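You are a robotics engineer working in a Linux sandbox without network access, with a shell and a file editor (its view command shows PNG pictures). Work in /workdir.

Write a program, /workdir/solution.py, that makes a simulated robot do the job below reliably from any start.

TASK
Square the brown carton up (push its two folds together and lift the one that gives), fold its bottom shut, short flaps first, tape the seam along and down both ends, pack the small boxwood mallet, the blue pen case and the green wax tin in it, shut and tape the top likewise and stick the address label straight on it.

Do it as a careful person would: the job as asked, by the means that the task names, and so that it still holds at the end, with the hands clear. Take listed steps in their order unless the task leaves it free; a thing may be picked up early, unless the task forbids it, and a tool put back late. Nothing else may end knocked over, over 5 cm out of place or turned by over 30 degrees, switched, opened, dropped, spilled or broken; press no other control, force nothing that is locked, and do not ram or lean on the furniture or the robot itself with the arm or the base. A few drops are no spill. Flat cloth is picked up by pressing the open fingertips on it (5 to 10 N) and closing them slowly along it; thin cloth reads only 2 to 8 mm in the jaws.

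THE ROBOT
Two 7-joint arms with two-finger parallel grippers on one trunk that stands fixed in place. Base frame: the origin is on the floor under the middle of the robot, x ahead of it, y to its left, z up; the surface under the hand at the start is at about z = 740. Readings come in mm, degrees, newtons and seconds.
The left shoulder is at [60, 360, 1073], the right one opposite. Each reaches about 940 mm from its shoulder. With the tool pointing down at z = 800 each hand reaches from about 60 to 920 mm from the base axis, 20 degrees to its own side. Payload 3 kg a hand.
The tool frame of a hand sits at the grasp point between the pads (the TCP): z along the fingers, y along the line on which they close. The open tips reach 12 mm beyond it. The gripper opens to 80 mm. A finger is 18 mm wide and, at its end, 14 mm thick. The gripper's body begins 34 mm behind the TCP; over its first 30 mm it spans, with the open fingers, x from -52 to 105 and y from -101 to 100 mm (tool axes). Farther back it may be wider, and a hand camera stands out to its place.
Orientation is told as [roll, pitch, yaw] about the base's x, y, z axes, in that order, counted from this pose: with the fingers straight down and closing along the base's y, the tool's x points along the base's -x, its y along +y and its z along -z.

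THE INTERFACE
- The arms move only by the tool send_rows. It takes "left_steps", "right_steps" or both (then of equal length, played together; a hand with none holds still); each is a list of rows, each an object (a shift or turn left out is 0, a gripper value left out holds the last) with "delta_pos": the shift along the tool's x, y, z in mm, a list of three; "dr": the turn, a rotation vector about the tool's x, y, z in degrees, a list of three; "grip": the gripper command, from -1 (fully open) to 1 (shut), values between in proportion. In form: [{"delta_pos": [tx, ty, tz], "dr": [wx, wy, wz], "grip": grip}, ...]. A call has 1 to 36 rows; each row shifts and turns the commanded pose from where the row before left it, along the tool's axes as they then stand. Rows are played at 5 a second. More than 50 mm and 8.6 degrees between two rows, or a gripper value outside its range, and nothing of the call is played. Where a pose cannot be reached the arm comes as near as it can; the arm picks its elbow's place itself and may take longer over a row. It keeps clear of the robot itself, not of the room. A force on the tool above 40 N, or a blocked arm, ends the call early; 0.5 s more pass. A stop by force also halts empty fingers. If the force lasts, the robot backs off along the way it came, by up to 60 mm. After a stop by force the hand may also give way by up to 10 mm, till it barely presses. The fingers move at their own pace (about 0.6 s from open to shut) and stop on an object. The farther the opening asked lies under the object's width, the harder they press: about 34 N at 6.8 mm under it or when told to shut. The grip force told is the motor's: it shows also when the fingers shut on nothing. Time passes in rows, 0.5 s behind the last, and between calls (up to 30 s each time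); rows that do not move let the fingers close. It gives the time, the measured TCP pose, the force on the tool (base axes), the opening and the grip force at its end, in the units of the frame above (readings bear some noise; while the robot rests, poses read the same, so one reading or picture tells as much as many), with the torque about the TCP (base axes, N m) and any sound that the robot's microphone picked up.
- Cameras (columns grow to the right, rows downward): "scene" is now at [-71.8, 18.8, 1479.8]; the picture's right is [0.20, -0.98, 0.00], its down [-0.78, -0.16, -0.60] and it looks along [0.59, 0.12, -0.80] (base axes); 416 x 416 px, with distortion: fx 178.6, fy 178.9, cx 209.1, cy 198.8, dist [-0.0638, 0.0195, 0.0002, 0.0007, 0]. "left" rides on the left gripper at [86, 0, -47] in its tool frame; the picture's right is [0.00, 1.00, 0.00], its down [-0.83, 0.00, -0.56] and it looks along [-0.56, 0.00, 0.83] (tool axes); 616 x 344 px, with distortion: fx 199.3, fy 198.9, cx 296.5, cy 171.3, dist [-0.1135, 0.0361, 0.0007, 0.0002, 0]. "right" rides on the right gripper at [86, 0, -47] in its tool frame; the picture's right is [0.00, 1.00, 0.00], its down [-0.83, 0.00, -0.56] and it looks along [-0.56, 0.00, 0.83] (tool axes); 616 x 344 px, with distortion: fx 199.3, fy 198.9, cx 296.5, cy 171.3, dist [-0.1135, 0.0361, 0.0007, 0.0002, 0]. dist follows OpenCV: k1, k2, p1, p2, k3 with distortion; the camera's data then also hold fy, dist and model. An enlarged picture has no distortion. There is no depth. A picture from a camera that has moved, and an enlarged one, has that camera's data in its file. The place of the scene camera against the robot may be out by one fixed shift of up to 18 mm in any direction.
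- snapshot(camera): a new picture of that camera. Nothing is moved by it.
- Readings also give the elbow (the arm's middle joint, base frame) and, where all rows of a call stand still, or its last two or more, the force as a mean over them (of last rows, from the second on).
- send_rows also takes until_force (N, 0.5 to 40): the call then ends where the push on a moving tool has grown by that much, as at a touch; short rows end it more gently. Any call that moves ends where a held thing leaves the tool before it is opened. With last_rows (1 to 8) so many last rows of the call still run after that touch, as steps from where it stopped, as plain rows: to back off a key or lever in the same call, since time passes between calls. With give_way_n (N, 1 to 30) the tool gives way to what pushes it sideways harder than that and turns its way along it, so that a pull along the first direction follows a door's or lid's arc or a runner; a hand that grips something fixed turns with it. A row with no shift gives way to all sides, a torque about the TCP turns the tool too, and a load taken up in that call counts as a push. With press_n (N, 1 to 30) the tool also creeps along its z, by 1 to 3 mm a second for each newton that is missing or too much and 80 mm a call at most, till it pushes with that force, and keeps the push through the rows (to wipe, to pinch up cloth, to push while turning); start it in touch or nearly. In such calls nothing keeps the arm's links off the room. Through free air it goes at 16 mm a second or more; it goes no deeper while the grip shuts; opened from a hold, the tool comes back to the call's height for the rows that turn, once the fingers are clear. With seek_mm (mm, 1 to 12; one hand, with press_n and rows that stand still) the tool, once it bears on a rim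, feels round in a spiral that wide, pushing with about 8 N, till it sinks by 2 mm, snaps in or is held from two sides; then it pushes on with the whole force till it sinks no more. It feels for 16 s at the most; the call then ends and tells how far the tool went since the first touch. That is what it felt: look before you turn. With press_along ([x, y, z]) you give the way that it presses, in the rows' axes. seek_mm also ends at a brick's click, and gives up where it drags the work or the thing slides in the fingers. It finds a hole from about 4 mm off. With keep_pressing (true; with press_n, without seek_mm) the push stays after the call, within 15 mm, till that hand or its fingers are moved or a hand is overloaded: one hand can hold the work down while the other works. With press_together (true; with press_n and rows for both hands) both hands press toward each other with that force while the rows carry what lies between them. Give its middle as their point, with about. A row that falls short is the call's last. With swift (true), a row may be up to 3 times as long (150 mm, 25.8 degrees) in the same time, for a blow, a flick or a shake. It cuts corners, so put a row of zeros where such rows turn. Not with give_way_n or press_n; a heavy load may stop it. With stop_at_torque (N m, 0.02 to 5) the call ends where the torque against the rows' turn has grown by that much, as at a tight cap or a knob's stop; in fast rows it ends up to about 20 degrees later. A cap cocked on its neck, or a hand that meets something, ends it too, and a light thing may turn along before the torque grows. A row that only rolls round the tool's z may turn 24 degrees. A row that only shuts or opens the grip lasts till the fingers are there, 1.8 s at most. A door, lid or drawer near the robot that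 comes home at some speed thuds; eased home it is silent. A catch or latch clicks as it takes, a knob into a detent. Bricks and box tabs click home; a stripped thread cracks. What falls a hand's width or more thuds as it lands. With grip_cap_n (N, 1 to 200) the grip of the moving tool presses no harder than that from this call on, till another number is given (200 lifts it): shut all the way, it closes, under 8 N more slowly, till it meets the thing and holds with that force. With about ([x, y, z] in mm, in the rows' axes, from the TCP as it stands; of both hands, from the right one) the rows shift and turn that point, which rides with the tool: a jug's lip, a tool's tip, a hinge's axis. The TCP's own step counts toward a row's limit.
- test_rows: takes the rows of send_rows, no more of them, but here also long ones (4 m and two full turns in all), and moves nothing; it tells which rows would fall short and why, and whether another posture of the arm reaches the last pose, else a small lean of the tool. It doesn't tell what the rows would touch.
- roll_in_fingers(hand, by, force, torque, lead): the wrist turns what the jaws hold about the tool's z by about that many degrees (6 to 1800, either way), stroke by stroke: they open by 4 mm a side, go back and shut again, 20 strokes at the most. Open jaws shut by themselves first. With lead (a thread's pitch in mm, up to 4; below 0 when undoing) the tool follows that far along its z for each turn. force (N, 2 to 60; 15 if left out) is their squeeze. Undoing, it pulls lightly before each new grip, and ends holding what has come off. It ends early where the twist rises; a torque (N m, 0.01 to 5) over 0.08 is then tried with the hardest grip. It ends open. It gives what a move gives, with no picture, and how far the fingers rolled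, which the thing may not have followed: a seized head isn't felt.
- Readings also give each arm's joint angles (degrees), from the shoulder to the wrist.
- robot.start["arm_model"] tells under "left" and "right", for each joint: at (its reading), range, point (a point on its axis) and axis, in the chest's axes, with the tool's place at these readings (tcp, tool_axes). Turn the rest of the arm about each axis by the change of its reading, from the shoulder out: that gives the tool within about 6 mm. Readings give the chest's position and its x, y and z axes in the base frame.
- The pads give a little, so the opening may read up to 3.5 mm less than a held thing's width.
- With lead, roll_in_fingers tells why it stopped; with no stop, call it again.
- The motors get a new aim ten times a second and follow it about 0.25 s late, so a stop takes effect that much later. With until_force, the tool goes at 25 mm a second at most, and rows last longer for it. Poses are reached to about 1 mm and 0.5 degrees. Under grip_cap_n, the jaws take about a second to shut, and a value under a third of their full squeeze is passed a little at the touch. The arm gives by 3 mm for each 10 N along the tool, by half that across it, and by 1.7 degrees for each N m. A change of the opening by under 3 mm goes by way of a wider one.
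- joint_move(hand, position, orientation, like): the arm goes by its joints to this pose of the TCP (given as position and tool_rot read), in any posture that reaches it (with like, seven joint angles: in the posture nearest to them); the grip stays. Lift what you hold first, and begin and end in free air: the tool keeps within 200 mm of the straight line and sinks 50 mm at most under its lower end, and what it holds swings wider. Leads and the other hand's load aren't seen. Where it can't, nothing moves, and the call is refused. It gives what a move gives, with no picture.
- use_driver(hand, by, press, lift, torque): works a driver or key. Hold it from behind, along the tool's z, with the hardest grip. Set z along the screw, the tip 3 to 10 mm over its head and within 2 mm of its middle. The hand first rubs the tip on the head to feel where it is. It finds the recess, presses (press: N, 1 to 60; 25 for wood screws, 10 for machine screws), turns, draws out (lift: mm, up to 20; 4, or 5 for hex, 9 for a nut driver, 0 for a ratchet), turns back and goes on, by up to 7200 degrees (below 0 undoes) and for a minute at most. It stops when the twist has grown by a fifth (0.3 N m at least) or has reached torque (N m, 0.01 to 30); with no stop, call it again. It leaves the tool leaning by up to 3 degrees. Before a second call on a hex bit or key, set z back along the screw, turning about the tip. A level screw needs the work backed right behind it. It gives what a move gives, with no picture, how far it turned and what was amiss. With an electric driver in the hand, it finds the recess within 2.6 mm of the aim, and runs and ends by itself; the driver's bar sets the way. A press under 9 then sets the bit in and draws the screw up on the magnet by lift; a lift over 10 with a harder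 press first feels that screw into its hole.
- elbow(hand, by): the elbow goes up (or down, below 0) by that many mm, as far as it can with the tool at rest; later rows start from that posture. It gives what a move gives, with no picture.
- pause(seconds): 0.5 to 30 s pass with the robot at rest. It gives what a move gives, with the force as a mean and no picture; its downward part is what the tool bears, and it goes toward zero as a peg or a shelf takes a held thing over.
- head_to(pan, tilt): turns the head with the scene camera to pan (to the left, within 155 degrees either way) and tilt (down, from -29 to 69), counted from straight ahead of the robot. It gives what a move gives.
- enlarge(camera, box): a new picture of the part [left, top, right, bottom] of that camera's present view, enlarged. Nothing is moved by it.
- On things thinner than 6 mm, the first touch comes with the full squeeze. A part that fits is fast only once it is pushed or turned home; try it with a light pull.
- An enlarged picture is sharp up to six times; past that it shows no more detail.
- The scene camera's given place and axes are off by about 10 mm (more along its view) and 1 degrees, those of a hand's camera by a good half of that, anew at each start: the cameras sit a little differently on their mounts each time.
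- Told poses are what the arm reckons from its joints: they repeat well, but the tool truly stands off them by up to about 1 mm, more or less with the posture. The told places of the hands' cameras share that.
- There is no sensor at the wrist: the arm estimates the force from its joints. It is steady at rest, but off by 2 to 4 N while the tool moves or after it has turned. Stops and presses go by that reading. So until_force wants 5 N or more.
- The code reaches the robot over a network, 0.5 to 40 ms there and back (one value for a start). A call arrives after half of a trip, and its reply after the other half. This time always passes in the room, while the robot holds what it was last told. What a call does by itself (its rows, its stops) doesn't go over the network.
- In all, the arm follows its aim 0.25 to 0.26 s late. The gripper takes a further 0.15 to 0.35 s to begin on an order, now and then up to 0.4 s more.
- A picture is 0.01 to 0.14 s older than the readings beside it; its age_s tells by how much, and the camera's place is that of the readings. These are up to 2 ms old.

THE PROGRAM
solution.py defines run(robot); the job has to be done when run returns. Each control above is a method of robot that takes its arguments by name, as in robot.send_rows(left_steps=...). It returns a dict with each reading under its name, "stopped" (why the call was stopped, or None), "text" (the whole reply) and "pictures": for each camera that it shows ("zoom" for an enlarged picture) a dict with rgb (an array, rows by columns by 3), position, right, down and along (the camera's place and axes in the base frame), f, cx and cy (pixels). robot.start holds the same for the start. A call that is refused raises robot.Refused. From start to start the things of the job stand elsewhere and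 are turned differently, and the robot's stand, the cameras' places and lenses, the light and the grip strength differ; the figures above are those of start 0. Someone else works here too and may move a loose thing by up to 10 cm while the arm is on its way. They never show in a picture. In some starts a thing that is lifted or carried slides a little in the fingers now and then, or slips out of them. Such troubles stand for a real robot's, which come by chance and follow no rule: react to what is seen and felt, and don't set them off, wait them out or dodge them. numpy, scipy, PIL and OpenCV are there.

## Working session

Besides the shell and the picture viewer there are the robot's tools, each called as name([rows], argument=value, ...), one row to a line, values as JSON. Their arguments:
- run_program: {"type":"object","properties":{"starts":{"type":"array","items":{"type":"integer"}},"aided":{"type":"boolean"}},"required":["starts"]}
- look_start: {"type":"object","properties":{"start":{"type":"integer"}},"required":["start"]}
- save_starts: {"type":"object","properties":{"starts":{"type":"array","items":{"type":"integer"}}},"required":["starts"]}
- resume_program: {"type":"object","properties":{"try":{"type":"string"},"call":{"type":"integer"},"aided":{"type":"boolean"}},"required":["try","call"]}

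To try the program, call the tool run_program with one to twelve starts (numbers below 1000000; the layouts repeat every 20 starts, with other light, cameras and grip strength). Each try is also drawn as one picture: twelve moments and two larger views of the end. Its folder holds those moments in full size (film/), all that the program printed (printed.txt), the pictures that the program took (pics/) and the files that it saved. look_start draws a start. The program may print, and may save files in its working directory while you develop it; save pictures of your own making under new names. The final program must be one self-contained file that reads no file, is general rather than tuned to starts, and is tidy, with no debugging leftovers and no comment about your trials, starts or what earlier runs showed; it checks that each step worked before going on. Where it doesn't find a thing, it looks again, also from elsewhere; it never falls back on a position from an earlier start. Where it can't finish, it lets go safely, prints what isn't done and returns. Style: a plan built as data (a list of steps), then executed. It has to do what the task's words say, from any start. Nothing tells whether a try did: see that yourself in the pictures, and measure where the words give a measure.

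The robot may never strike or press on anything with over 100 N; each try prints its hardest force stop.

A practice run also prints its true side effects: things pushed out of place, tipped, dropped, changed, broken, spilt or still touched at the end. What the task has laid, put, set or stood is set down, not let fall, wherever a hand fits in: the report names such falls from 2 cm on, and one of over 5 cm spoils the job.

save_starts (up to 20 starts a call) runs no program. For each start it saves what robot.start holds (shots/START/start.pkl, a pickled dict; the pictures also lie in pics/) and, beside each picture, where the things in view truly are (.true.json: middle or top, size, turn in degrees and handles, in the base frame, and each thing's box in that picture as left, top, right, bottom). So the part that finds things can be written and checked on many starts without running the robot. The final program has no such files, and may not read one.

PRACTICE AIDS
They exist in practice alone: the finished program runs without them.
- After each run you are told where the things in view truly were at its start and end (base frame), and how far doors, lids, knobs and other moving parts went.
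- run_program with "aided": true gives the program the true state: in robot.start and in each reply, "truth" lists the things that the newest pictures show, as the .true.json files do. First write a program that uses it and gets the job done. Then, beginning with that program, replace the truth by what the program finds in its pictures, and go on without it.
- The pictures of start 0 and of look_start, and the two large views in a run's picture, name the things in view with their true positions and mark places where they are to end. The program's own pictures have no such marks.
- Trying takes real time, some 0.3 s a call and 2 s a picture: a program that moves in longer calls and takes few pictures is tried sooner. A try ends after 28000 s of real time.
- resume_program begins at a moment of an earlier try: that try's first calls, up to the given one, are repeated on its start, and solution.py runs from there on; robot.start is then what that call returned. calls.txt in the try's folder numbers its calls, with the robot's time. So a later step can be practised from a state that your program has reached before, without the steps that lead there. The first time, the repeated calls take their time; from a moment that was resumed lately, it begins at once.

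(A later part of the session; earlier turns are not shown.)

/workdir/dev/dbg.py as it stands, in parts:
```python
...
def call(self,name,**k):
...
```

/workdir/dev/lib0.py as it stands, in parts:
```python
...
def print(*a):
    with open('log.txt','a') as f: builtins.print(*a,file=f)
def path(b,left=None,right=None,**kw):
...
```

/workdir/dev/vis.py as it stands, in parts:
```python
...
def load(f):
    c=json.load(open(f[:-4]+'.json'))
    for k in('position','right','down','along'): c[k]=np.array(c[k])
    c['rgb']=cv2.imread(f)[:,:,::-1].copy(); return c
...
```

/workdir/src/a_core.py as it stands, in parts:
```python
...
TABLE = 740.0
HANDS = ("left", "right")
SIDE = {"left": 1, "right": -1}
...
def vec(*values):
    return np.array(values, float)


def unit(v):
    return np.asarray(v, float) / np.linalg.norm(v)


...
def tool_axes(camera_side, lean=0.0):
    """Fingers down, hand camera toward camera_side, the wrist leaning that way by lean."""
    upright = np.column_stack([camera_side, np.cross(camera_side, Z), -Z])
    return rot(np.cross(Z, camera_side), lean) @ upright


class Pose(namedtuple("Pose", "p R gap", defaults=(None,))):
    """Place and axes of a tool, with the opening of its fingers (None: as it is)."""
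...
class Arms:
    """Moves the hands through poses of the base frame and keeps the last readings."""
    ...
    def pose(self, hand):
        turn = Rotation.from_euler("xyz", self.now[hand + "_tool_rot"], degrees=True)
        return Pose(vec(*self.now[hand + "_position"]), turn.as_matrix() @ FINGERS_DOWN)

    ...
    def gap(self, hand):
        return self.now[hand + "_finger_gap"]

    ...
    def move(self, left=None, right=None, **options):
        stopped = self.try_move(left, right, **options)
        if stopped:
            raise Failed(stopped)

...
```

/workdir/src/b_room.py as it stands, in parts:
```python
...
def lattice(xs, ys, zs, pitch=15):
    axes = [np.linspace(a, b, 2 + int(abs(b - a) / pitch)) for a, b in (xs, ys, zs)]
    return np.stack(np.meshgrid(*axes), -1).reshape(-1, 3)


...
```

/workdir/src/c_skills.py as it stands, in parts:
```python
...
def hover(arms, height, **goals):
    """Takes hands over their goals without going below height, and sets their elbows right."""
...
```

View /workdir/view/a.png

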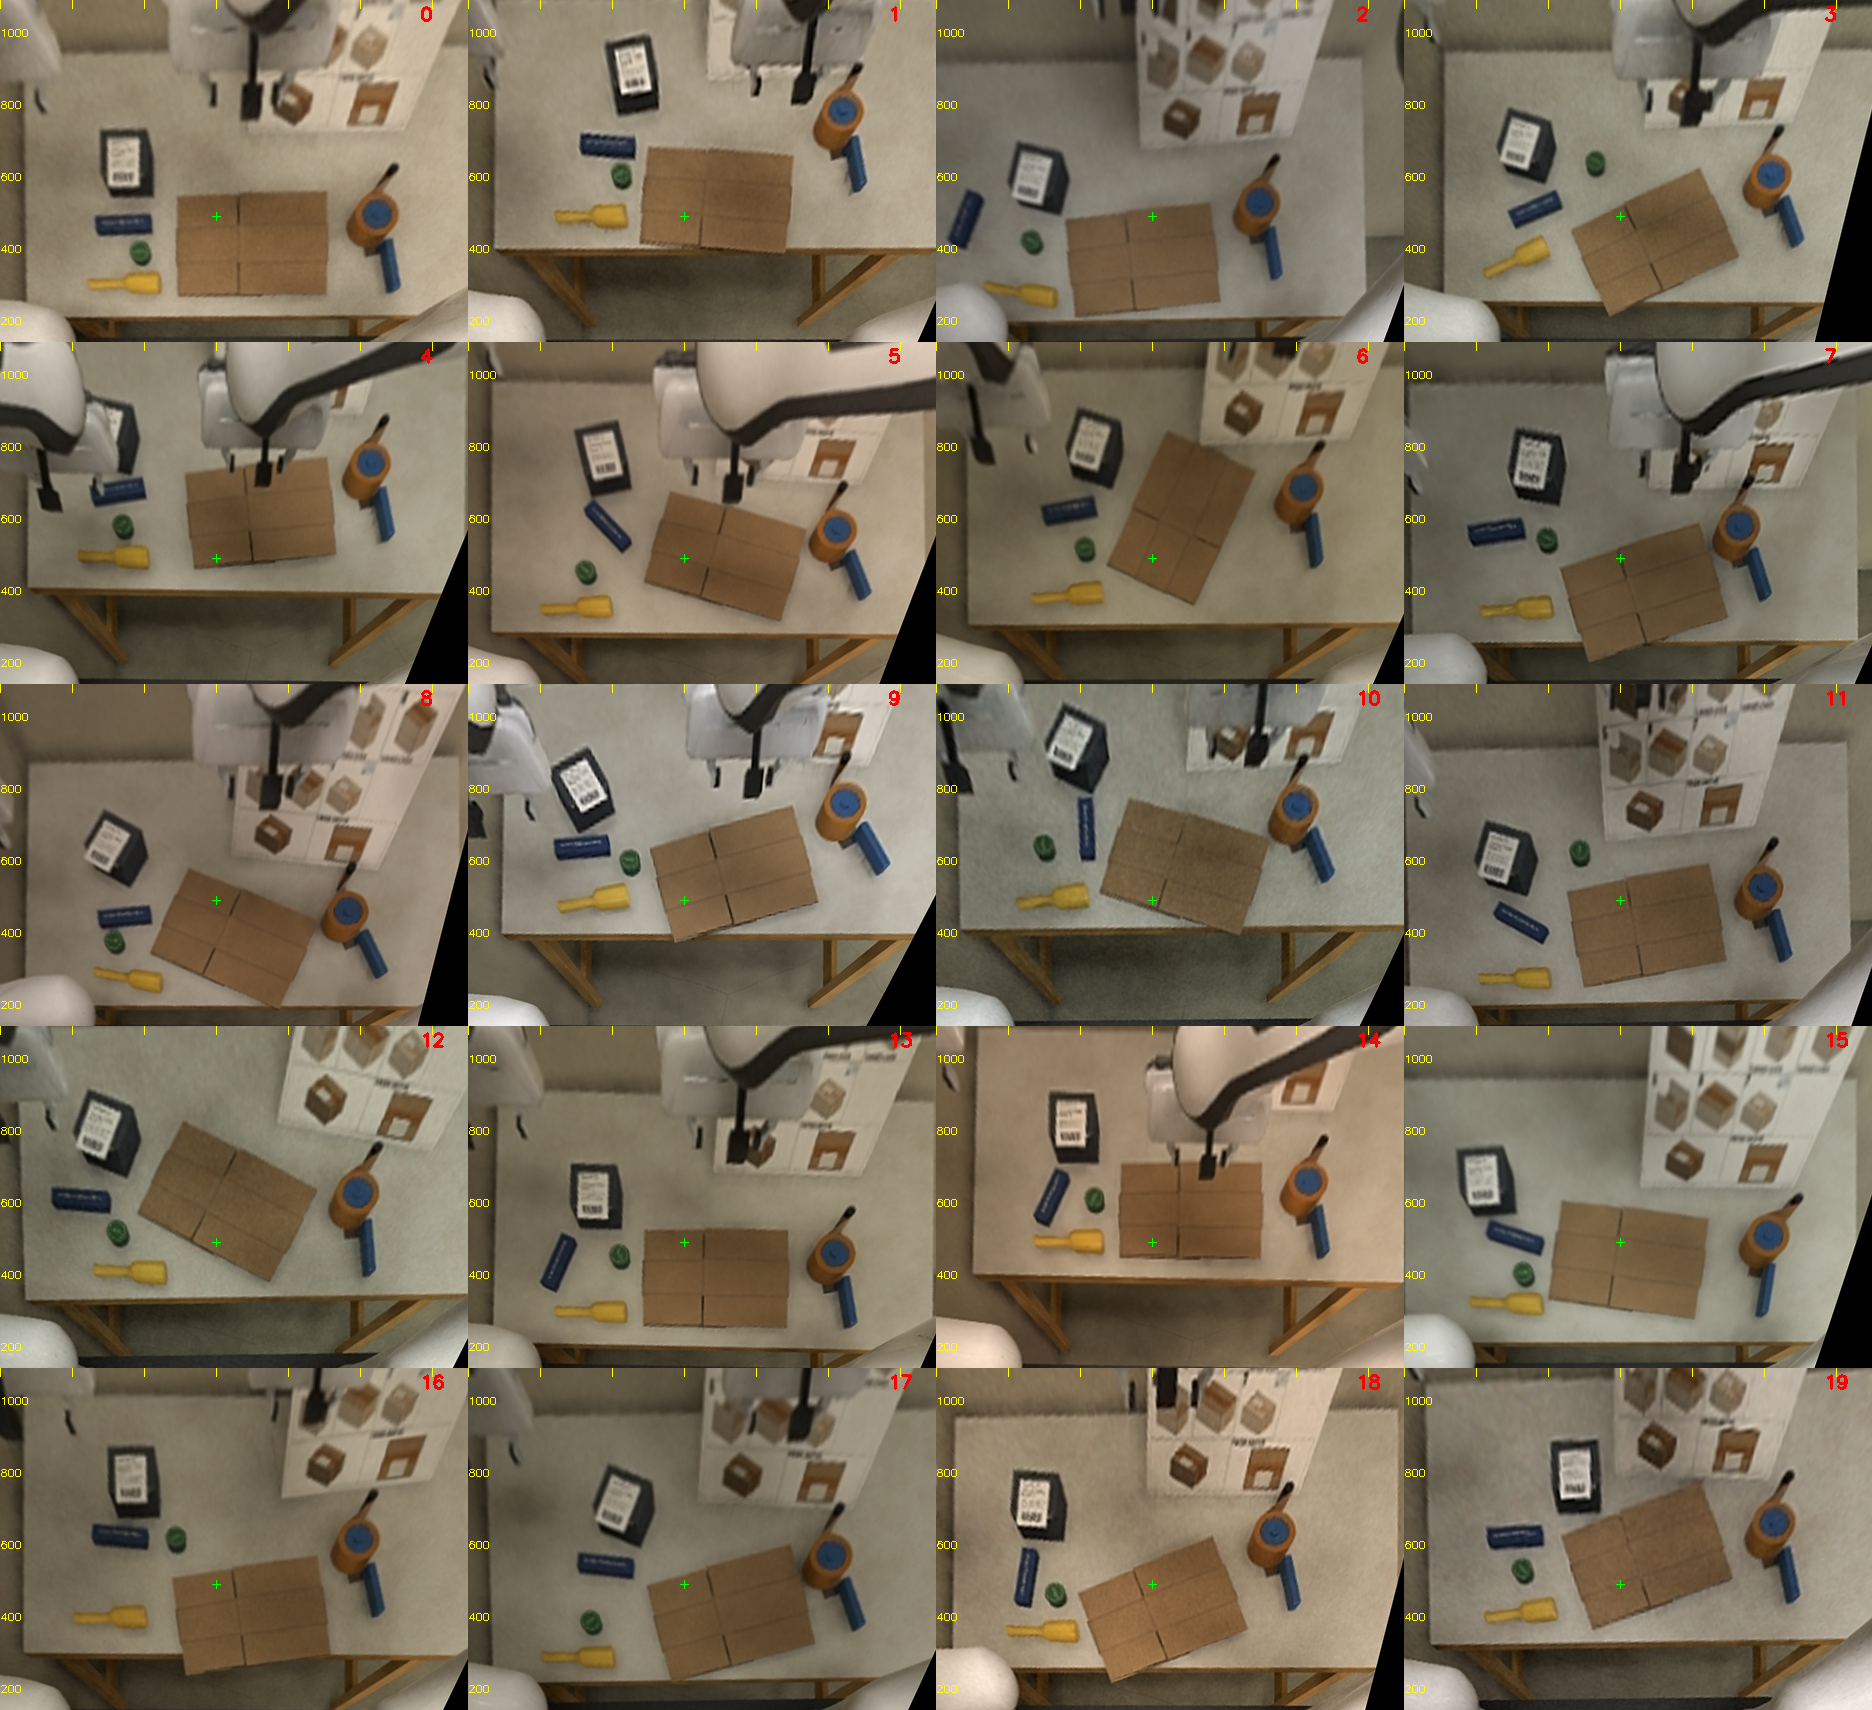

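```bash
cd /workdir && python3 - <<'E'
import json,glob
for s in range(20):
    T={}
    for f in glob.glob(f'shots/{s}/pics/*.true.json'):
        d=json.load(open(f)); 
        for t in (d if isinstance(d,list) else d.get('things',d)): T[t['name']]=t
    out=f'{s:2d}'
    for k,n in (('C','brown carton'),('mal','small boxwood mallet'),('pen','blue pen case'),('tin','green wax tin'),('lab','address label'),('gun','blue tape gun'),('leaf','leaflet')):
        if n in T: t=T[n]; out+=f" {k}({t['centre'][0]:.0f},{t['centre'][1]:.0f},{t['yaw']:.0f})"
    print(out)
E
```

```text
 0 C(410,-5,-90) mal(299,252,0) pen(463,255,-88) tin(385,210,-90) lab(570,235,-90)
 1 C(558,-3,-95) mal(490,254,-1) pen(696,211,-95) tin(611,173,-71) lab(826,132,-80) gun(710,-427,10)
 2 C(374,96,-85) mal(290,345,-12) pen(497,493,-22) tin(430,313,-117) lab(549,287,-105) leaf(800,-191,-85)
 3 C(399,3,-65) mal(374,316,25) pen(525,264,113) tin(652,94,-110) lab(645,288,-107)
 4 mal(491,283,-1) pen(682,275,-80) tin(583,259,130) lab(775,293,-102)
 5 C(561,-48,-106) mal(375,287,3) pen(613,202,44) tin(481,262,55) lab(742,199,-77)
 6 C(533,-31,-25) mal(385,246,5) pen(628,242,-80) tin(520,198,-81) lab(738,172,-108) gun(611,-395,7)
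 7 C(377,20,-73) mal(348,286,3) pen(566,340,-82) tin(541,202,66) lab(682,224,-101) gun(512,-326,17)
 8 mal(289,274,-11) pen(469,288,-85) tin(395,316,95) lab(612,317,-120)
 9 C(556,-30,-75) mal(493,267,9) pen(651,303,-86) tin(608,169,84) lab(751,279,-61)
10 mal(481,267,6) pen(679,175,-178) tin(629,290,8) lab(831,202,-117) gun(660,-397,22)
11 C(417,-1,-81) mal(282,280,-1) pen(441,261,-120) tin(628,94,176) lab(563,295,-108) leaf(782,-177,-85)
12 mal(377,236,-4) pen(574,365,-95) tin(484,268,-110) lab(683,290,-112)
13 C(410,-5,-90) mal(299,252,0) pen(440,347,157) tin(459,177,18) lab(570,235,-90)
14 C(610,-5,-90) mal(499,253,0) pen(633,305,-24) tin(627,183,-28) lab(770,235,-90) gun(619,-416,10)
15 C(455,51,-98) mal(314,295,-3) pen(496,273,-108) tin(397,250,-85) lab(590,333,-86) leaf(736,-277,-90)
16 C(410,-16,-82) mal(403,283,1) pen(633,259,-95) tin(624,107,-59) lab(720,212,-89) gun(559,-390,12) leaf(874,-378,-82)
17 C(373,-42,-76) mal(275,289,-2) pen(525,211,-97) tin(372,253,128) lab(624,163,-113) gun(478,-395,19) leaf(780,-256,-94)
18 C(395,67,-69) mal(358,316,-1) pen(516,366,171) tin(466,282,22) lab(656,322,-95)
19 C(520,6,-72) mal(388,268,6) pen(602,282,-88) tin(509,263,42) lab(696,108,-89) leaf(857,-205,-93)
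```

```bash
cd /workdir && cat runs/049_start0/pics/365_zoom.json | tr -d ' \n'; echo; cat shots/0/pics/000_scene.json | tr -d ' \n'; echo; python3 - <<'E'
import pickle,numpy as np
for s in range(20):
    d=pickle.load(open(f'shots/{s}/start.pkl','rb')); c=d['pictures']['scene']
    print(s,d['left_position'],d['right_position'],d['head pan, tilt'],np.round(c['position']),round(c['f']),d['chest position'])
E
```

```text
{"position":[-68.9,8.4,1481.3],"right":[0.0883,-0.9961,0.0],"down":[-0.7857,-0.0697,-0.6146],"along":[0.6122,0.0543,-0.7888],"f":815.0,"cx":143.3,"cy":295.1,"age_s":0.016}
{"position":[-71.8,18.8,1479.8],"right":[0.201,-0.9796,0.0],"down":[-0.782,-0.1604,-0.6023],"along":[0.59,0.1211,-0.7983],"f":178.6,"cx":209.1,"cy":198.8,"fy":178.9,"dist":[-0.0638,0.0195,0.0002,0.0007,0],"model":"radial","age_s":0.038}
0 [409.5, 316.7, 1077.3] [408.7, -31.2, 1082.9] [11.6, 53.0] [ -72.   19. 1480.] 179 [-0.1, 0.1, 1073.0]
1 [527.5, 392.1, 1027.6] [507.5, -160.4, 1030.4] [15.6, 49.5] [ -69.   26. 1486.] 177 [-0.2, 0.0, 1072.8]
2 [404.9, 502.9, 1102.6] [612.0, 32.9, 1049.4] [19.3, 51.7] [ -73.   32. 1482.] 172 [0.1, 0.1, 1072.9]
3 [570.0, 393.3, 1067.2] [406.7, -56.1, 1104.8] [16.9, 52.5] [ -73.   28. 1480.] 218 [-0.1, 0.0, 1073.1]
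4 [438.1, 272.9, 1008.5] [480.7, -66.8, 1012.4] [9.1, 46.2] [ -62.   16. 1492.] 238 [0.0, 0.1, 1073.0]
5 [596.0, 357.0, 1067.6] [406.0, -61.4, 1077.5] [9.5, 48.9] [ -66.   16. 1487.] 235 [-0.1, -0.2, 1073.1]
6 [517.3, 290.7, 1000.7] [530.8, -138.3, 1107.0] [12.1, 48.5] [ -66.   21. 1487.] 198 [0.1, -0.0, 1072.9]
7 [435.0, 429.7, 1004.6] [405.8, -63.6, 1059.2] [15.4, 49.4] [ -68.   26. 1486.] 176 [0.1, 0.1, 1073.0]
8 [358.4, 429.6, 1080.9] [409.1, -32.8, 1103.0] [18.2, 52.1] [ -73.   30. 1481.] 205 [-0.0, -0.2, 1072.9]
9 [421.9, 315.4, 1061.6] [512.8, -80.6, 1029.0] [9.2, 38.3] [ -53.   18. 1506.] 222 [0.0, 0.1, 1073.1]
10 [483.0, 280.7, 1047.1] [551.2, -146.3, 1019.7] [14.5, 43.8] [ -61.   26. 1496.] 189 [0.0, 0.0, 1073.0]
11 [423.9, 366.5, 1051.6] [645.1, -41.7, 1018.5] [10.2, 56.1] [ -76.   16. 1475.] 209 [0.0, 0.1, 1073.0]
12 [477.8, 332.8, 1015.4] [568.4, -18.7, 1067.4] [4.6, 51.4] [ -68.    8. 1482.] 215 [0.1, 0.0, 1072.9]
13 [429.4, 307.0, 1072.9] [406.0, -61.0, 1084.2] [8.3, 52.5] [ -70.   14. 1481.] 205 [-0.0, -0.0, 1072.8]
14 [503.4, 388.0, 1086.3] [480.1, -70.9, 1001.1] [1.7, 52.8] [ -70.    3. 1480.] 206 [-0.0, 0.0, 1072.9]
15 [474.4, 469.3, 1065.8] [599.0, 25.4, 1100.1] [16.8, 47.5] [ -67.   29. 1489.] 206 [0.0, -0.1, 1073.2]
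16 [493.1, 266.4, 1083.1] [626.4, -148.4, 1004.6] [6.3, 50.0] [ -66.   11. 1485.] 215 [-0.1, 0.1, 1073.0]
17 [498.7, 339.9, 1021.5] [509.5, -146.5, 1047.1] [9.8, 49.0] [ -66.   17. 1487.] 204 [-0.0, 0.1, 1073.2]
18 [440.1, 477.7, 1011.2] [485.5, 6.5, 1109.1] [19.1, 53.5] [ -76.   30. 1479.] 194 [0.2, -0.1, 1073.0]
19 [525.4, 340.0, 1105.8] [655.6, -110.5, 1028.8] [7.8, 47.9] [ -64.   14. 1488.] 175 [-0.0, -0.1, 1073.1]
```

```bash
cd /workdir && mv src/b_room.py src/b1_room.py && cat > src/b2_see.py <<'E'


# ---------------------------------------------------------------- seeing

class View:
    """A picture with its camera's data; error is the camera's turn and shift against what is told."""

    def __init__(self, picture, error=np.zeros(6)):
        self.picture, self.rgb = picture, picture["rgb"].astype(np.float32)
        self.position = vec(*picture["position"]) + error[3:]
        self.axes = Rotation.from_rotvec(error[:3], degrees=True).apply([picture[k] for k in ("right", "down", "along")])
        self.f, self.centre = vec(picture["f"], picture.get("fy", picture["f"])), vec(picture["cx"], picture["cy"])

    def pixels(self, points):
        local = (points - self.position) @ self.axes.T
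        flat = local[..., :2] / local[..., 2:]
        (k1, k2), r2 = self.picture.get("dist", (0, 0))[:2], np.sum(flat ** 2, axis=-1, keepdims=True)
        return self.centre + self.f * flat * (1 + k1 * r2 + k2 * r2 ** 2)


class Eye:
    """The scene camera."""

    def __init__(self, arms):
        self.arms, self.error = arms, np.zeros(6)
        self.wide = arms.call("snapshot", camera="scene")["pictures"]["scene"]

    def look(self, points, margin=40):
        """An enlarged view of the points with about margin round them."""
        view = View(self.wide, self.error)
        pixels = view.pixels(np.vstack([points + margin * way for way in (X, -X, Y, -Y)]))
        size = view.rgb.shape[0]
        side = int(np.clip(np.ptp(pixels, axis=0).max(), size / 8, size))
        corner = np.clip((pixels.min(axis=0) + pixels.max(axis=0) - side) / 2, 0, size - side).astype(int)
        reply = self.arms.call("enlarge", camera="scene", box=[*corner.tolist(), *(corner + side).tolist()])
        return View(reply["pictures"]["zoom"], self.error)


def park(arms):
    hover(arms, 380, **{hand: Pose(vec(420, SIDE[hand] * 350, TABLE + 380), tool_axes(-X), 80) for hand in HANDS})
E
cat >> dev/dbg.py <<'E'
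import pickle
_look=Eye.look
def look(self,*a,**k):
    import inspect
    v=_look(self,*a,**k)
    with open('views.pkl','ab') as f: pickle.dump(dict(tag=getattr(self,'tag',None),fn=[x.function for x in inspect.stack(0)[1:5]],picture=v.picture,error=self.error,truth=T(self.arms),hands={h:tuple(self.arms.pose(h))[:2]+(self.arms.gap(h),) for h in HANDS},n=self.arms.n),f)
    return v
Eye.look=look
E
dev/mk - <<'E'
def run(robot):
    arms=Arms(robot); park(arms); eye=Eye(arms); t=T(arms)
    eye.tag='all'; eye.look(lattice((200,950),(-520,570),(TABLE,TABLE),400),0)
    for n,m in(('brown carton',300),('blue pen case',110),('green wax tin',70),('small boxwood mallet',130),('label feeder',130),('blue tape gun',190),('leaflet',300)):
        if n in t: eye.tag=n; eye.look(vec(*t[n]['centre']),m)
    for l,r in(((450,230,280),(400,-150,280)),((400,330,130),(330,-330,130)),((420,130,130),(400,-150,130)),((650,100,130),(520,-200,130)),((620,380,130),(540,-450,130))):
        g={h:Pose(vec(*p)+TABLE*Z,tool_axes(unit(vec(-70-p[0],20-p[1],0)),-15),80) for h,p in zip(HANDS,(l,r))}
        arms.move(**g,dwell=2)
        for h in HANDS: eye.tag=h; eye.look(arms.pose(h).p,90)
E
```

```text
(no output)
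```

run_program(starts=[0,2,8,10,14,19], aided=true)

```text
start 0: the program ran to its end; ended at 14 s after 24 calls; force stops 0; side effects: none; picture: runs/051_start0/film.png
truly, at the start (base frame, mm): brown carton middle [410.0, -5.0, 742.0], turned -90.0 degrees; small boxwood mallet middle [299.0, 252.0, 765.0], turned 0.0 degrees; brown carton inside top [365.0, -5.0, 828.0], turned -90.0 degrees; blue pen case middle [463.0, 255.0, 752.0], turned -88.0 degrees; green wax tin middle [385.0, 210.0, 752.0], turned -90.0 degrees; address label middle [570.0, 235.0, 815.0], turned -90.0 degrees; brown carton left wall middle [410.0, 30.0, 749.0], turned to 2.0 degrees (shut 90.0, open 0.0); brown carton left bottom flap middle [320.0, 30.0, 749.0], turned to 0.0 degrees (shut 90.0, open 0.0); brown carton left top flap middle [500.0, 30.0, 749.0], turned to 0.0 degrees (shut 90.0, open 0.0); brown carton front bottom flap middle [316.0, -5.0, 742.0], turned to 0.0 degrees (shut 90.0, open 0.0); brown carton front top flap middle [504.0, -5.0, 742.0], turned to 0.0 degrees (shut 90.0, open 0.0); brown carton back wall middle [410.0, -175.0, 752.0], turned to 178.0 degrees (shut 90.0, open 0.0); label feeder middle [596.0, 235.0, 777.0], turned -90.0 degrees; brown carton back bottom flap middle [316.0, -175.0, 752.0], turned to 0.0 degrees (shut 90.0, open 0.0); brown carton back top flap middle [504.0, -175.0, 752.0], turned to 0.0 degrees (shut 90.0, open 0.0)
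truly, at the end (base frame, mm): brown carton middle [410.0, -5.0, 742.0], turned -90.0 degrees; small boxwood mallet middle [299.0, 252.0, 765.0], turned 0.0 degrees; brown carton inside top [365.0, -5.0, 828.0], turned -90.0 degrees; blue pen case middle [463.0, 255.0, 752.0], turned -88.0 degrees; green wax tin middle [385.0, 210.0, 752.0], turned -90.0 degrees; address label middle [570.0, 235.0, 815.0], turned -90.0 degrees; blue tape gun middle [419.0, -416.0, 769.0], turned 10.0 degrees; label feeder middle [596.0, 235.0, 777.0], turned -90.0 degrees; brown carton right top flap middle [500.0, -210.0, 745.0], turned to -0.0 degrees (shut 90.0, open 0.0); brown carton right wall middle [410.0, -210.0, 745.0], turned to 2.0 degrees (shut 90.0, open 0.0); brown carton back top flap middle [504.0, -175.0, 752.0], turned to 0.0 degrees (shut 90.0, open 0.0); leaflet middle [809.0, -290.0, 873.0], turned -90.0 degrees; brown carton back wall middle [410.0, -175.0, 752.0], turned to 178.0 degrees (shut 90.0, open 0.0); brown carton back bottom flap middle [316.0, -175.0, 752.0], turned to 0.0 degrees (shut 90.0, open 0.0); brown carton left top flap middle [500.0, 30.0, 749.0], turned to 0.0 degrees (shut 90.0, open 0.0); brown carton front top flap middle [504.0, -5.0, 742.0], turned to 0.0 degrees (shut 90.0, open 0.0)
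truly, parts that move: brown carton left wall turns from 90 (shut) to 0 (open) degrees: 2 at the start, 2 to 2 on the way, 2 at the end; brown carton left bottom flap turns from 90 (shut) to 0 (open) degrees: 0 at the start, 0 to 0 on the way, 0 at the end; brown carton left top flap turns from 90 (shut) to 0 (open) degrees: 0 at the start, 0 to 0 on the way, 0 at the end; brown carton front bottom flap turns from 90 (shut) to 0 (open) degrees: 0 at the start, 0 to 0 on the way, 0 at the end; brown carton front top flap turns from 90 (shut) to 0 (open) degrees: 0 at the start, 0 to 0 on the way, 0 at the end; brown carton back wall turns from 90 (shut) to 0 (open) degrees: 178 at the start, 178 to 178 on the way, 178 at the end; brown carton back bottom flap turns from 90 (shut) to 0 (open) degrees: 0 at the start, 0 to 0 on the way, 0 at the end; brown carton back top flap turns from 90 (shut) to 0 (open) degrees: 0 at the start, 0 to 0 on the way, 0 at the end

start 2: the program ran to its end; ended at 17 s after 26 calls; force stops 0; side effects: none; picture: runs/051_start2/film.png
truly, at the start (base frame, mm): brown carton middle [374.0, 96.0, 742.0], turned -85.0 degrees; small boxwood mallet middle [290.0, 345.0, 765.0], turned -12.0 degrees; brown carton inside top [329.0, 93.0, 828.0], turned -85.0 degrees; blue pen case middle [497.0, 493.0, 752.0], turned -22.0 degrees; green wax tin middle [430.0, 313.0, 752.0], turned -117.0 degrees; address label middle [549.0, 287.0, 815.0], turned -105.0 degrees; brown carton back top flap middle [481.0, -65.0, 752.0], turned to 0.0 degrees (shut 90.0, open 0.0); brown carton front top flap middle [467.0, 104.0, 742.0], turned to 0.0 degrees (shut 90.0, open 0.0); brown carton left top flap middle [460.0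, 139.0, 749.0], turned to 0.0 degrees (shut 90.0, open 0.0); leaflet middle [800.0, -191.0, 873.0], turned -85.0 degrees; label feeder middle [574.0, 280.0, 777.0], turned -105.0 degrees; brown carton back wall middle [387.0, -73.0, 752.0], turned to 178.0 degrees (shut 90.0, open 0.0); brown carton left wall middle [371.0, 131.0, 749.0], turned to 2.0 degrees (shut 90.0, open 0.0)
truly, at the end (base frame, mm): brown carton middle [374.0, 96.0, 742.0], turned -85.0 degrees; small boxwood mallet middle [290.0, 345.0, 765.0], turned -12.0 degrees; brown carton inside top [329.0, 93.0, 828.0], turned -85.0 degrees; blue pen case middle [497.0, 493.0, 752.0], turned -22.0 degrees; green wax tin middle [430.0, 313.0, 752.0], turned -117.0 degrees; address label middle [549.0, 287.0, 815.0], turned -105.0 degrees; label feeder middle [574.0, 280.0, 777.0], turned -105.0 degrees; blue tape gun middle [462.0, -309.0, 769.0], turned 8.0 degrees; brown carton left top flap middle [460.0, 139.0, 749.0], turned to 0.0 degrees (shut 90.0, open 0.0); brown carton front top flap middle [467.0, 104.0, 742.0], turned to 0.0 degrees (shut 90.0, open 0.0); leaflet middle [800.0, -191.0, 873.0], turned -85.0 degrees; brown carton left wall middle [371.0, 131.0, 749.0], turned to 2.0 degrees (shut 90.0, open 0.0); brown carton right top flap middle [480.0, -100.0, 745.0], turned to -0.0 degrees (shut 90.0, open 0.0); brown carton back top flap middle [481.0, -65.0, 752.0], turned to 0.0 degrees (shut 90.0, open 0.0); brown carton back wall middle [387.0, -73.0, 752.0], turned to 178.0 degrees (shut 90.0, open 0.0); brown carton left bottom flap middle [281.0, 124.0, 749.0], turned to 0.0 degrees (shut 90.0, open 0.0)
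truly, parts that move: brown carton back top flap turns from 90 (shut) to 0 (open) degrees: 0 at the start, 0 to 0 on the way, 0 at the end; brown carton front top flap turns from 90 (shut) to 0 (open) degrees: 0 at the start, 0 to 0 on the way, 0 at the end; brown carton left top flap turns from 90 (shut) to 0 (open) degrees: 0 at the start, 0 to 0 on the way, 0 at the end; brown carton back wall turns from 90 (shut) to 0 (open) degrees: 178 at the start, 178 to 178 on the way, 178 at the end; brown carton left wall turns from 90 (shut) to 0 (open) degrees: 2 at the start, 2 to 2 on the way, 2 at the end; brown carton back bottom flap turns from 90 (shut) to 0 (open) degrees: 0 at the start, 0 to 0 on the way, 0 at the end; brown carton left bottom flap turns from 90 (shut) to 0 (open) degrees: 0 at the start, 0 to 0 on the way, 0 at the end; brown carton front bottom flap turns from 90 (shut) to 0 (open) degrees: 0 at the start, 0 to 0 on the way, 0 at the end

start 8: the program ran to its end; ended at 16 s after 26 calls; force stops 0; side effects: none; picture: runs/051_start8/film.png
truly, at the start (base frame, mm): small boxwood mallet middle [289.0, 274.0, 765.0], turned -11.0 degrees; brown carton inside top [406.0, 73.0, 828.0], turned -114.0 degrees; blue pen case middle [469.0, 288.0, 752.0], turned -85.0 degrees; green wax tin middle [395.0, 316.0, 752.0], turned 95.0 degrees; address label middle [612.0, 317.0, 815.0], turned -120.0 degrees; brown carton back wall middle [378.0, -100.0, 752.0], turned to 178.0 degrees (shut 90.0, open 0.0); brown carton back top flap middle [464.0, -138.0, 752.0], turned to 0.0 degrees (shut 90.0, open 0.0); brown carton back bottom flap middle [292.0, -62.0, 752.0], turned to 0.0 degrees (shut 90.0, open 0.0);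 brown carton left wall middle [461.0, 87.0, 749.0], turned to 2.0 degrees (shut 90.0, open 0.0); brown carton front top flap middle [533.0, 17.0, 742.0], turned to 0.0 degrees (shut 90.0, open 0.0); brown carton front bottom flap middle [361.0, 93.0, 742.0], turned to 0.0 degrees (shut 90.0, open 0.0); brown carton left top flap middle [543.0, 51.0, 749.0], turned to 0.0 degrees (shut 90.0, open 0.0); brown carton left bottom flap middle [379.0, 124.0, 749.0], turned to 0.0 degrees (shut 90.0, open 0.0); label feeder middle [635.0, 304.0, 777.0], turned -120.0 degrees
truly, at the end (base frame, mm): small boxwood mallet middle [289.0, 274.0, 765.0], turned -11.0 degrees; brown carton inside top [406.0, 73.0, 828.0], turned -114.0 degrees; blue pen case middle [469.0, 288.0, 752.0], turned -85.0 degrees; green wax tin middle [395.0, 316.0, 752.0], turned 95.0 degrees; address label middle [612.0, 317.0, 815.0], turned -120.0 degrees; label feeder middle [635.0, 304.0, 777.0], turned -120.0 degrees; blue tape gun middle [423.0, -347.0, 769.0], turned 25.0 degrees; leaflet middle [725.0, -233.0, 873.0], turned -96.0 degrees; brown carton back top flap middle [464.0, -138.0, 752.0], turned to 0.0 degrees (shut 90.0, open 0.0); brown carton left wall middle [461.0, 87.0, 749.0], turned to 2.0 degrees (shut 90.0, open 0.0); brown carton left top flap middle [543.0, 51.0, 749.0], turned to 0.0 degrees (shut 90.0, open 0.0); brown carton left bottom flap middle [379.0, 124.0, 749.0], turned to 0.0 degrees (shut 90.0, open 0.0); brown carton front top flap middle [533.0, 17.0, 742.0], turned to 0.0 degrees (shut 90.0, open 0.0); brown carton back wall middle [378.0, -100.0, 752.0], turned to 178.0 degrees (shut 90.0, open 0.0); brown carton front bottom flap middle [361.0, 93.0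, 742.0], turned to 0.0 degrees (shut 90.0, open 0.0)
truly, parts that move: brown carton back wall turns from 90 (shut) to 0 (open) degrees: 178 at the start, 178 to 178 on the way, 178 at the end; brown carton back top flap turns from 90 (shut) to 0 (open) degrees: 0 at the start, 0 to 0 on the way, 0 at the end; brown carton back bottom flap turns from 90 (shut) to 0 (open) degrees: 0 at the start, 0 to 0 on the way, 0 at the end; brown carton left wall turns from 90 (shut) to 0 (open) degrees: 2 at the start, 2 to 2 on the way, 2 at the end; brown carton front top flap turns from 90 (shut) to 0 (open) degrees: 0 at the start, 0 to 0 on the way, 0 at the end; brown carton front bottom flap turns from 90 (shut) to 0 (open) degrees: 0 at the start, 0 to 0 on the way, 0 at the end; brown carton left top flap turns from 90 (shut) to 0 (open) degrees: 0 at the start, 0 to 0 on the way, 0 at the end; brown carton left bottom flap turns from 90 (shut) to 0 (open) degrees: 0 at the start, 0 to 0 on the way, 0 at the end

start 10: the program ran to its end; ended at 16 s after 22 calls; force stops 0; side effects: none; picture: runs/051_start10/film.png
truly, at the start (base frame, mm): small boxwood mallet middle [481.0, 267.0, 765.0], turned 6.0 degrees; brown carton inside top [564.0, 3.0, 828.0], turned -108.0 degrees; blue pen case middle [679.0, 175.0, 752.0], turned -178.0 degrees; green wax tin middle [629.0, 290.0, 752.0], turned 8.0 degrees; address label middle [831.0, 202.0, 815.0], turned -117.0 degrees; brown carton back wall middle [554.0, -172.0, 752.0], turned to 178.0 degrees (shut 90.0, open 0.0); brown carton back bottom flap middle [465.0, -143.0, 752.0], turned to 0.0 degrees (shut 90.0, open 0.0); brown carton back top flap middle [643.0, -201.0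, 752.0], turned to 0.0 degrees (shut 90.0, open 0.0); brown carton front bottom flap middle [518.0, 19.0, 742.0], turned to 0.0 degrees (shut 90.0, open 0.0); brown carton left wall middle [618.0, 23.0, 749.0], turned to 2.0 degrees (shut 90.0, open 0.0); brown carton front top flap middle [696.0, -40.0, 742.0], turned to 0.0 degrees (shut 90.0, open 0.0); brown carton left bottom flap middle [532.0, 51.0, 749.0], turned to 0.0 degrees (shut 90.0, open 0.0); brown carton left top flap middle [703.0, -5.0, 749.0], turned to 0.0 degrees (shut 90.0, open 0.0); blue tape gun middle [660.0, -397.0, 769.0], turned 22.0 degrees
truly, at the end (base frame, mm): small boxwood mallet middle [481.0, 267.0, 765.0], turned 6.0 degrees; brown carton inside top [564.0, 3.0, 828.0], turned -108.0 degrees; blue pen case middle [679.0, 175.0, 752.0], turned -178.0 degrees; green wax tin middle [629.0, 290.0, 752.0], turned 8.0 degrees; address label middle [831.0, 202.0, 815.0], turned -117.0 degrees; blue tape gun middle [660.0, -397.0, 769.0], turned 22.0 degrees; brown carton right top flap middle [628.0, -233.0, 745.0], turned to -0.0 degrees (shut 90.0, open 0.0); brown carton right wall middle [543.0, -206.0, 745.0], turned to 2.0 degrees (shut 90.0, open 0.0); brown carton back top flap middle [643.0, -201.0, 752.0], turned to 0.0 degrees (shut 90.0, open 0.0); brown carton back wall middle [554.0, -172.0, 752.0], turned to 178.0 degrees (shut 90.0, open 0.0); brown carton right bottom flap middle [457.0, -177.0, 745.0], turned to -0.0 degrees (shut 90.0, open 0.0); label feeder middle [855.0, 191.0, 777.0], turned -117.0 degrees; brown carton back bottom flap middle [465.0, -143.0, 752.0], turned to 0.0 degrees (shut 90.0, open 0.0); brown carton left bottom flap middle [532.0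, 51.0, 749.0], turned to 0.0 degrees (shut 90.0, open 0.0); brown carton left wall middle [618.0, 23.0, 749.0], turned to 2.0 degrees (shut 90.0, open 0.0); brown carton front bottom flap middle [518.0, 19.0, 742.0], turned to 0.0 degrees (shut 90.0, open 0.0)
truly, parts that move: brown carton back wall turns from 90 (shut) to 0 (open) degrees: 178 at the start, 178 to 178 on the way, 178 at the end; brown carton back bottom flap turns from 90 (shut) to 0 (open) degrees: 0 at the start, 0 to 0 on the way, 0 at the end; brown carton back top flap turns from 90 (shut) to 0 (open) degrees: 0 at the start, 0 to 0 on the way, 0 at the end; brown carton front bottom flap turns from 90 (shut) to 0 (open) degrees: 0 at the start, 0 to 0 on the way, 0 at the end; brown carton left wall turns from 90 (shut) to 0 (open) degrees: 2 at the start, 2 to 2 on the way, 2 at the end; brown carton front top flap turns from 90 (shut) to 0 (open) degrees: 0 at the start, 0 to 0 on the way, 0 at the end; brown carton left bottom flap turns from 90 (shut) to 0 (open) degrees: 0 at the start, 0 to 0 on the way, 0 at the end; brown carton left top flap turns from 90 (shut) to 0 (open) degrees: 0 at the start, 0 to 0 on the way, 0 at the end

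start 14: the program ran to its end; ended at 15 s after 23 calls; force stops 0; side effects: none; picture: runs/051_start14/film.png
truly, at the start (base frame, mm): brown carton middle [610.0, -5.0, 742.0], turned -90.0 degrees; small boxwood mallet middle [499.0, 253.0, 765.0], turned 0.0 degrees; brown carton inside top [565.0, -5.0, 828.0], turned -90.0 degrees; blue pen case middle [633.0, 305.0, 752.0], turned -24.0 degrees; green wax tin middle [627.0, 183.0, 752.0], turned -28.0 degrees; address label middle [770.0, 235.0, 815.0], turned -90.0 degrees; brown carton front bottom flap middle [516.0, -5.0, 742.0], turned to 0.0 degrees (shut 90.0, open 0.0); brown carton back bottom flap middle [516.0, -175.0, 752.0], turned to 0.0 degrees (shut 90.0, open 0.0); brown carton left bottom flap middle [520.0, 30.0, 749.0], turned to 0.0 degrees (shut 90.0, open 0.0); brown carton back wall middle [610.0, -175.0, 752.0], turned to 178.0 degrees (shut 90.0, open 0.0); brown carton left wall middle [610.0, 30.0, 749.0], turned to 2.0 degrees (shut 90.0, open 0.0); brown carton front top flap middle [704.0, -5.0, 742.0], turned to 0.0 degrees (shut 90.0, open 0.0); brown carton left top flap middle [700.0, 30.0, 749.0], turned to 0.0 degrees (shut 90.0, open 0.0); brown carton back top flap middle [704.0, -175.0, 752.0], turned to 0.0 degrees (shut 90.0, open 0.0); blue tape gun middle [619.0, -416.0, 769.0], turned 10.0 degrees
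truly, at the end (base frame, mm): brown carton middle [610.0, -5.0, 742.0], turned -90.0 degrees; small boxwood mallet middle [499.0, 253.0, 765.0], turned 0.0 degrees; brown carton inside top [565.0, -5.0, 828.0], turned -90.0 degrees; blue pen case middle [633.0, 305.0, 752.0], turned -24.0 degrees; green wax tin middle [627.0, 183.0, 752.0], turned -28.0 degrees; address label middle [770.0, 235.0, 815.0], turned -90.0 degrees; blue tape gun middle [619.0, -416.0, 769.0], turned 10.0 degrees; label feeder middle [796.0, 235.0, 777.0], turned -90.0 degrees; brown carton right bottom flap middle [520.0, -210.0, 745.0], turned to -0.0 degrees (shut 90.0, open 0.0); brown carton right wall middle [610.0, -210.0, 745.0], turned to 2.0 degrees (shut 90.0, open 0.0); brown carton back bottom flap middle [516.0, -175.0, 752.0], turned to 0.0 degrees (shut 90.0, open 0.0); brown carton back wall middle [610.0, -175.0, 752.0], turned to 178.0 degrees (shut 90.0, open 0.0); brown carton right top flap middle [700.0, -210.0, 745.0], turned to -0.0 degrees (shut 90.0, open 0.0); brown carton back top flap middle [704.0, -175.0, 752.0], turned to 0.0 degrees (shut 90.0, open 0.0); brown carton left wall middle [610.0, 30.0, 749.0], turned to 2.0 degrees (shut 90.0, open 0.0); brown carton left top flap middle [700.0, 30.0, 749.0], turned to 0.0 degrees (shut 90.0, open 0.0)
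truly, parts that move: brown carton front bottom flap turns from 90 (shut) to 0 (open) degrees: 0 at the start, 0 to 0 on the way, 0 at the end; brown carton back bottom flap turns from 90 (shut) to 0 (open) degrees: 0 at the start, 0 to 0 on the way, 0 at the end; brown carton left bottom flap turns from 90 (shut) to 0 (open) degrees: 0 at the start, 0 to 0 on the way, 0 at the end; brown carton back wall turns from 90 (shut) to 0 (open) degrees: 178 at the start, 178 to 178 on the way, 178 at the end; brown carton left wall turns from 90 (shut) to 0 (open) degrees: 2 at the start, 2 to 2 on the way, 2 at the end; brown carton front top flap turns from 90 (shut) to 0 (open) degrees: 0 at the start, 0 to 0 on the way, 0 at the end; brown carton left top flap turns from 90 (shut) to 0 (open) degrees: 0 at the start, 0 to 0 on the way, 0 at the end; brown carton back top flap turns from 90 (shut) to 0 (open) degrees: 0 at the start, 0 to 0 on the way, 0 at the end

start 19: the program ran to its end; ended at 15 s after 23 calls; force stops 0; side effects: none; picture: runs/051_start19/film.png
truly, at the start (base frame, mm): brown carton middle [520.0, 6.0, 742.0], turned -72.0 degrees; small boxwood mallet middle [388.0, 268.0, 765.0], turned 6.0 degrees; brown carton inside top [478.0, -8.0, 828.0], turned -72.0 degrees; blue pen case middle [602.0, 282.0, 752.0], turned -88.0 degrees; green wax tin middle [509.0, 263.0, 752.0], turned 42.0 degrees; address label middle [696.0, 108.0, 815.0], turned -89.0 degrees; brown carton back top flap middle [663.0, -126.0, 752.0], turned to 0.0 degrees (shut 90.0, open 0.0); brown carton back wall middle [574.0, -155.0, 752.0], turned to 178.0 degrees (shut 90.0, open 0.0); leaflet middle [857.0, -205.0, 873.0], turned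 -93.0 degrees; brown carton front top flap middle [609.0, 36.0, 742.0], turned to 0.0 degrees (shut 90.0, open 0.0); brown carton back bottom flap middle [484.0, -184.0, 752.0], turned to 0.0 degrees (shut 90.0, open 0.0); brown carton left top flap middle [595.0, 68.0, 749.0], turned to 0.0 degrees (shut 90.0, open 0.0); label feeder middle [722.0, 108.0, 777.0], turned -89.0 degrees; brown carton left wall middle [509.0, 40.0, 749.0], turned to 2.0 degrees (shut 90.0, open 0.0); brown carton front bottom flap middle [431.0, -23.0, 742.0], turned to 0.0 degrees (shut 90.0, open 0.0); brown carton left bottom flap middle [424.0, 11.0, 749.0], turned to 0.0 degrees (shut 90.0, open 0.0)
truly, at the end (base frame, mm): brown carton middle [520.0, 6.0, 742.0], turned -72.0 degrees; small boxwood mallet middle [388.0, 268.0, 765.0], turned 6.0 degrees; brown carton inside top [478.0, -8.0, 828.0], turned -72.0 degrees; blue pen case middle [602.0, 282.0, 752.0], turned -88.0 degrees; green wax tin middle [509.0, 263.0, 752.0], turned 42.0 degrees; address label middle [696.0, 108.0, 815.0], turned -89.0 degrees; blue tape gun middle [554.0, -412.0, 769.0], turned 12.0 degrees; brown carton right bottom flap middle [499.0, -217.0, 745.0], turned to -0.0 degrees (shut 90.0, open 0.0); brown carton right wall middle [585.0, -189.0, 745.0], turned to 2.0 degrees (shut 90.0, open 0.0); brown carton back bottom flap middle [484.0, -184.0, 752.0], turned to 0.0 degrees (shut 90.0, open 0.0); label feeder middle [722.0, 108.0, 777.0], turned -89.0 degrees; brown carton back wall middle [574.0, -155.0, 752.0], turned to 178.0 degrees (shut 90.0, open 0.0); brown carton left top flap middle [595.0, 68.0, 749.0], turned to 0.0 degrees (shut 90.0, open 0.0); brown carton right top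 flap middle [670.0, -160.0, 745.0], turned to -0.0 degrees (shut 90.0, open 0.0); brown carton back top flap middle [663.0, -126.0, 752.0], turned to 0.0 degrees (shut 90.0, open 0.0); brown carton front top flap middle [609.0, 36.0, 742.0], turned to 0.0 degrees (shut 90.0, open 0.0)
truly, parts that move: brown carton back top flap turns from 90 (shut) to 0 (open) degrees: 0 at the start, 0 to 0 on the way, 0 at the end; brown carton back wall turns from 90 (shut) to 0 (open) degrees: 178 at the start, 178 to 178 on the way, 178 at the end; brown carton front top flap turns from 90 (shut) to 0 (open) degrees: 0 at the start, 0 to 0 on the way, 0 at the end; brown carton back bottom flap turns from 90 (shut) to 0 (open) degrees: 0 at the start, 0 to 0 on the way, 0 at the end; brown carton left top flap turns from 90 (shut) to 0 (open) degrees: 0 at the start, 0 to 0 on the way, 0 at the end; brown carton left wall turns from 90 (shut) to 0 (open) degrees: 2 at the start, 2 to 2 on the way, 2 at the end; brown carton front bottom flap turns from 90 (shut) to 0 (open) degrees: 0 at the start, 0 to 0 on the way, 0 at the end; brown carton left bottom flap turns from 90 (shut) to 0 (open) degrees: 0 at the start, 0 to 0 on the way, 0 at the end
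```

```bash
cd /workdir; ls runs | tail -8; cat runs/*_start8/log.txt | cut -c1-200
```

```text
049_start0
050_start0
051_start0
051_start10
051_start14
051_start19
051_start2
051_start8
1 hover t2 l[420,350,1120] F[0,0,1] g80 r[420,-350,1120] F[1,0,-1] g80 bt:0 lb:0 
10 run t5 l[450,230,1020] F[1,0,0] g80 r[401,-150,1020] F[3,1,0] g80 bb:0 fb:0 ft:0 lt:0 lw:2 
13 run t7 l[400,330,870] F[1,-2,1] g80 r[330,-330,870] F[2,3,1] g80 q[14,-18,-14,172,10,37,34] 
16 run t10 l[420,130,870] F[1,-1,2] g80 r[400,-150,870] F[-1,0,0] g80 
19 run t12 l[650,100,870] F[-1,-1,0] g80 r[520,-200,870] F[1,0,1] g80 
22 run t14 l[627,311,870] F[1,-1,-1] g80 r[535,-388,870] F[0,1,0] g80 
23 swing t15 l[628,310,870] F[1,0,1] g80 q[3,26,0,112,8,56,20] 
24 run t16 l[620,380,870] F[0,0,2] g80 r[541,-450,870] F[1,1,2] g80 
```

```bash
cd /workdir
cat > dev/views.py <<'E'
import pickle,glob,sys,cv2,numpy as np
sys.path.insert(0,'/workdir')
def views(d):
    out=[]
    with open(d+'/views.pkl','rb') as f:
        while True:
            try: out.append(pickle.load(f))
            except EOFError: return out
def runs(n): return sorted(glob.glob(f'/workdir/runs/{n}_start*'),key=lambda d:int(d.split('start')[-1]))
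def sheet(ims,cols,name='m',size=None):
    ims=[np.clip(i,0,255).astype(np.uint8) for i in ims]
    ims=[np.dstack([i]*3) if i.ndim==2 else i for i in ims]
    if size: ims=[cv2.resize(i,(size,size*i.shape[0]//i.shape[1]),interpolation=cv2.INTER_AREA) for i in ims]
    ims+=[ims[0]*0]*(-len(ims)%cols)
    cv2.imwrite(f'/workdir/view/{name}.png',np.vstack([np.hstack(ims[i:i+cols]) for i in range(0,len(ims),cols)])[:,:,::-1])
E
python3 - <<'E'
import sys; sys.path.insert(0,'dev')
from views import *
v=views('runs/051_start8'); w=views('runs/051_start2')
sheet([x['picture']['rgb'] for x in v]+[w[0]['picture']['rgb'],w[6]['picture']['rgb']],5,size=380)
E
```

```text
(no output)
```

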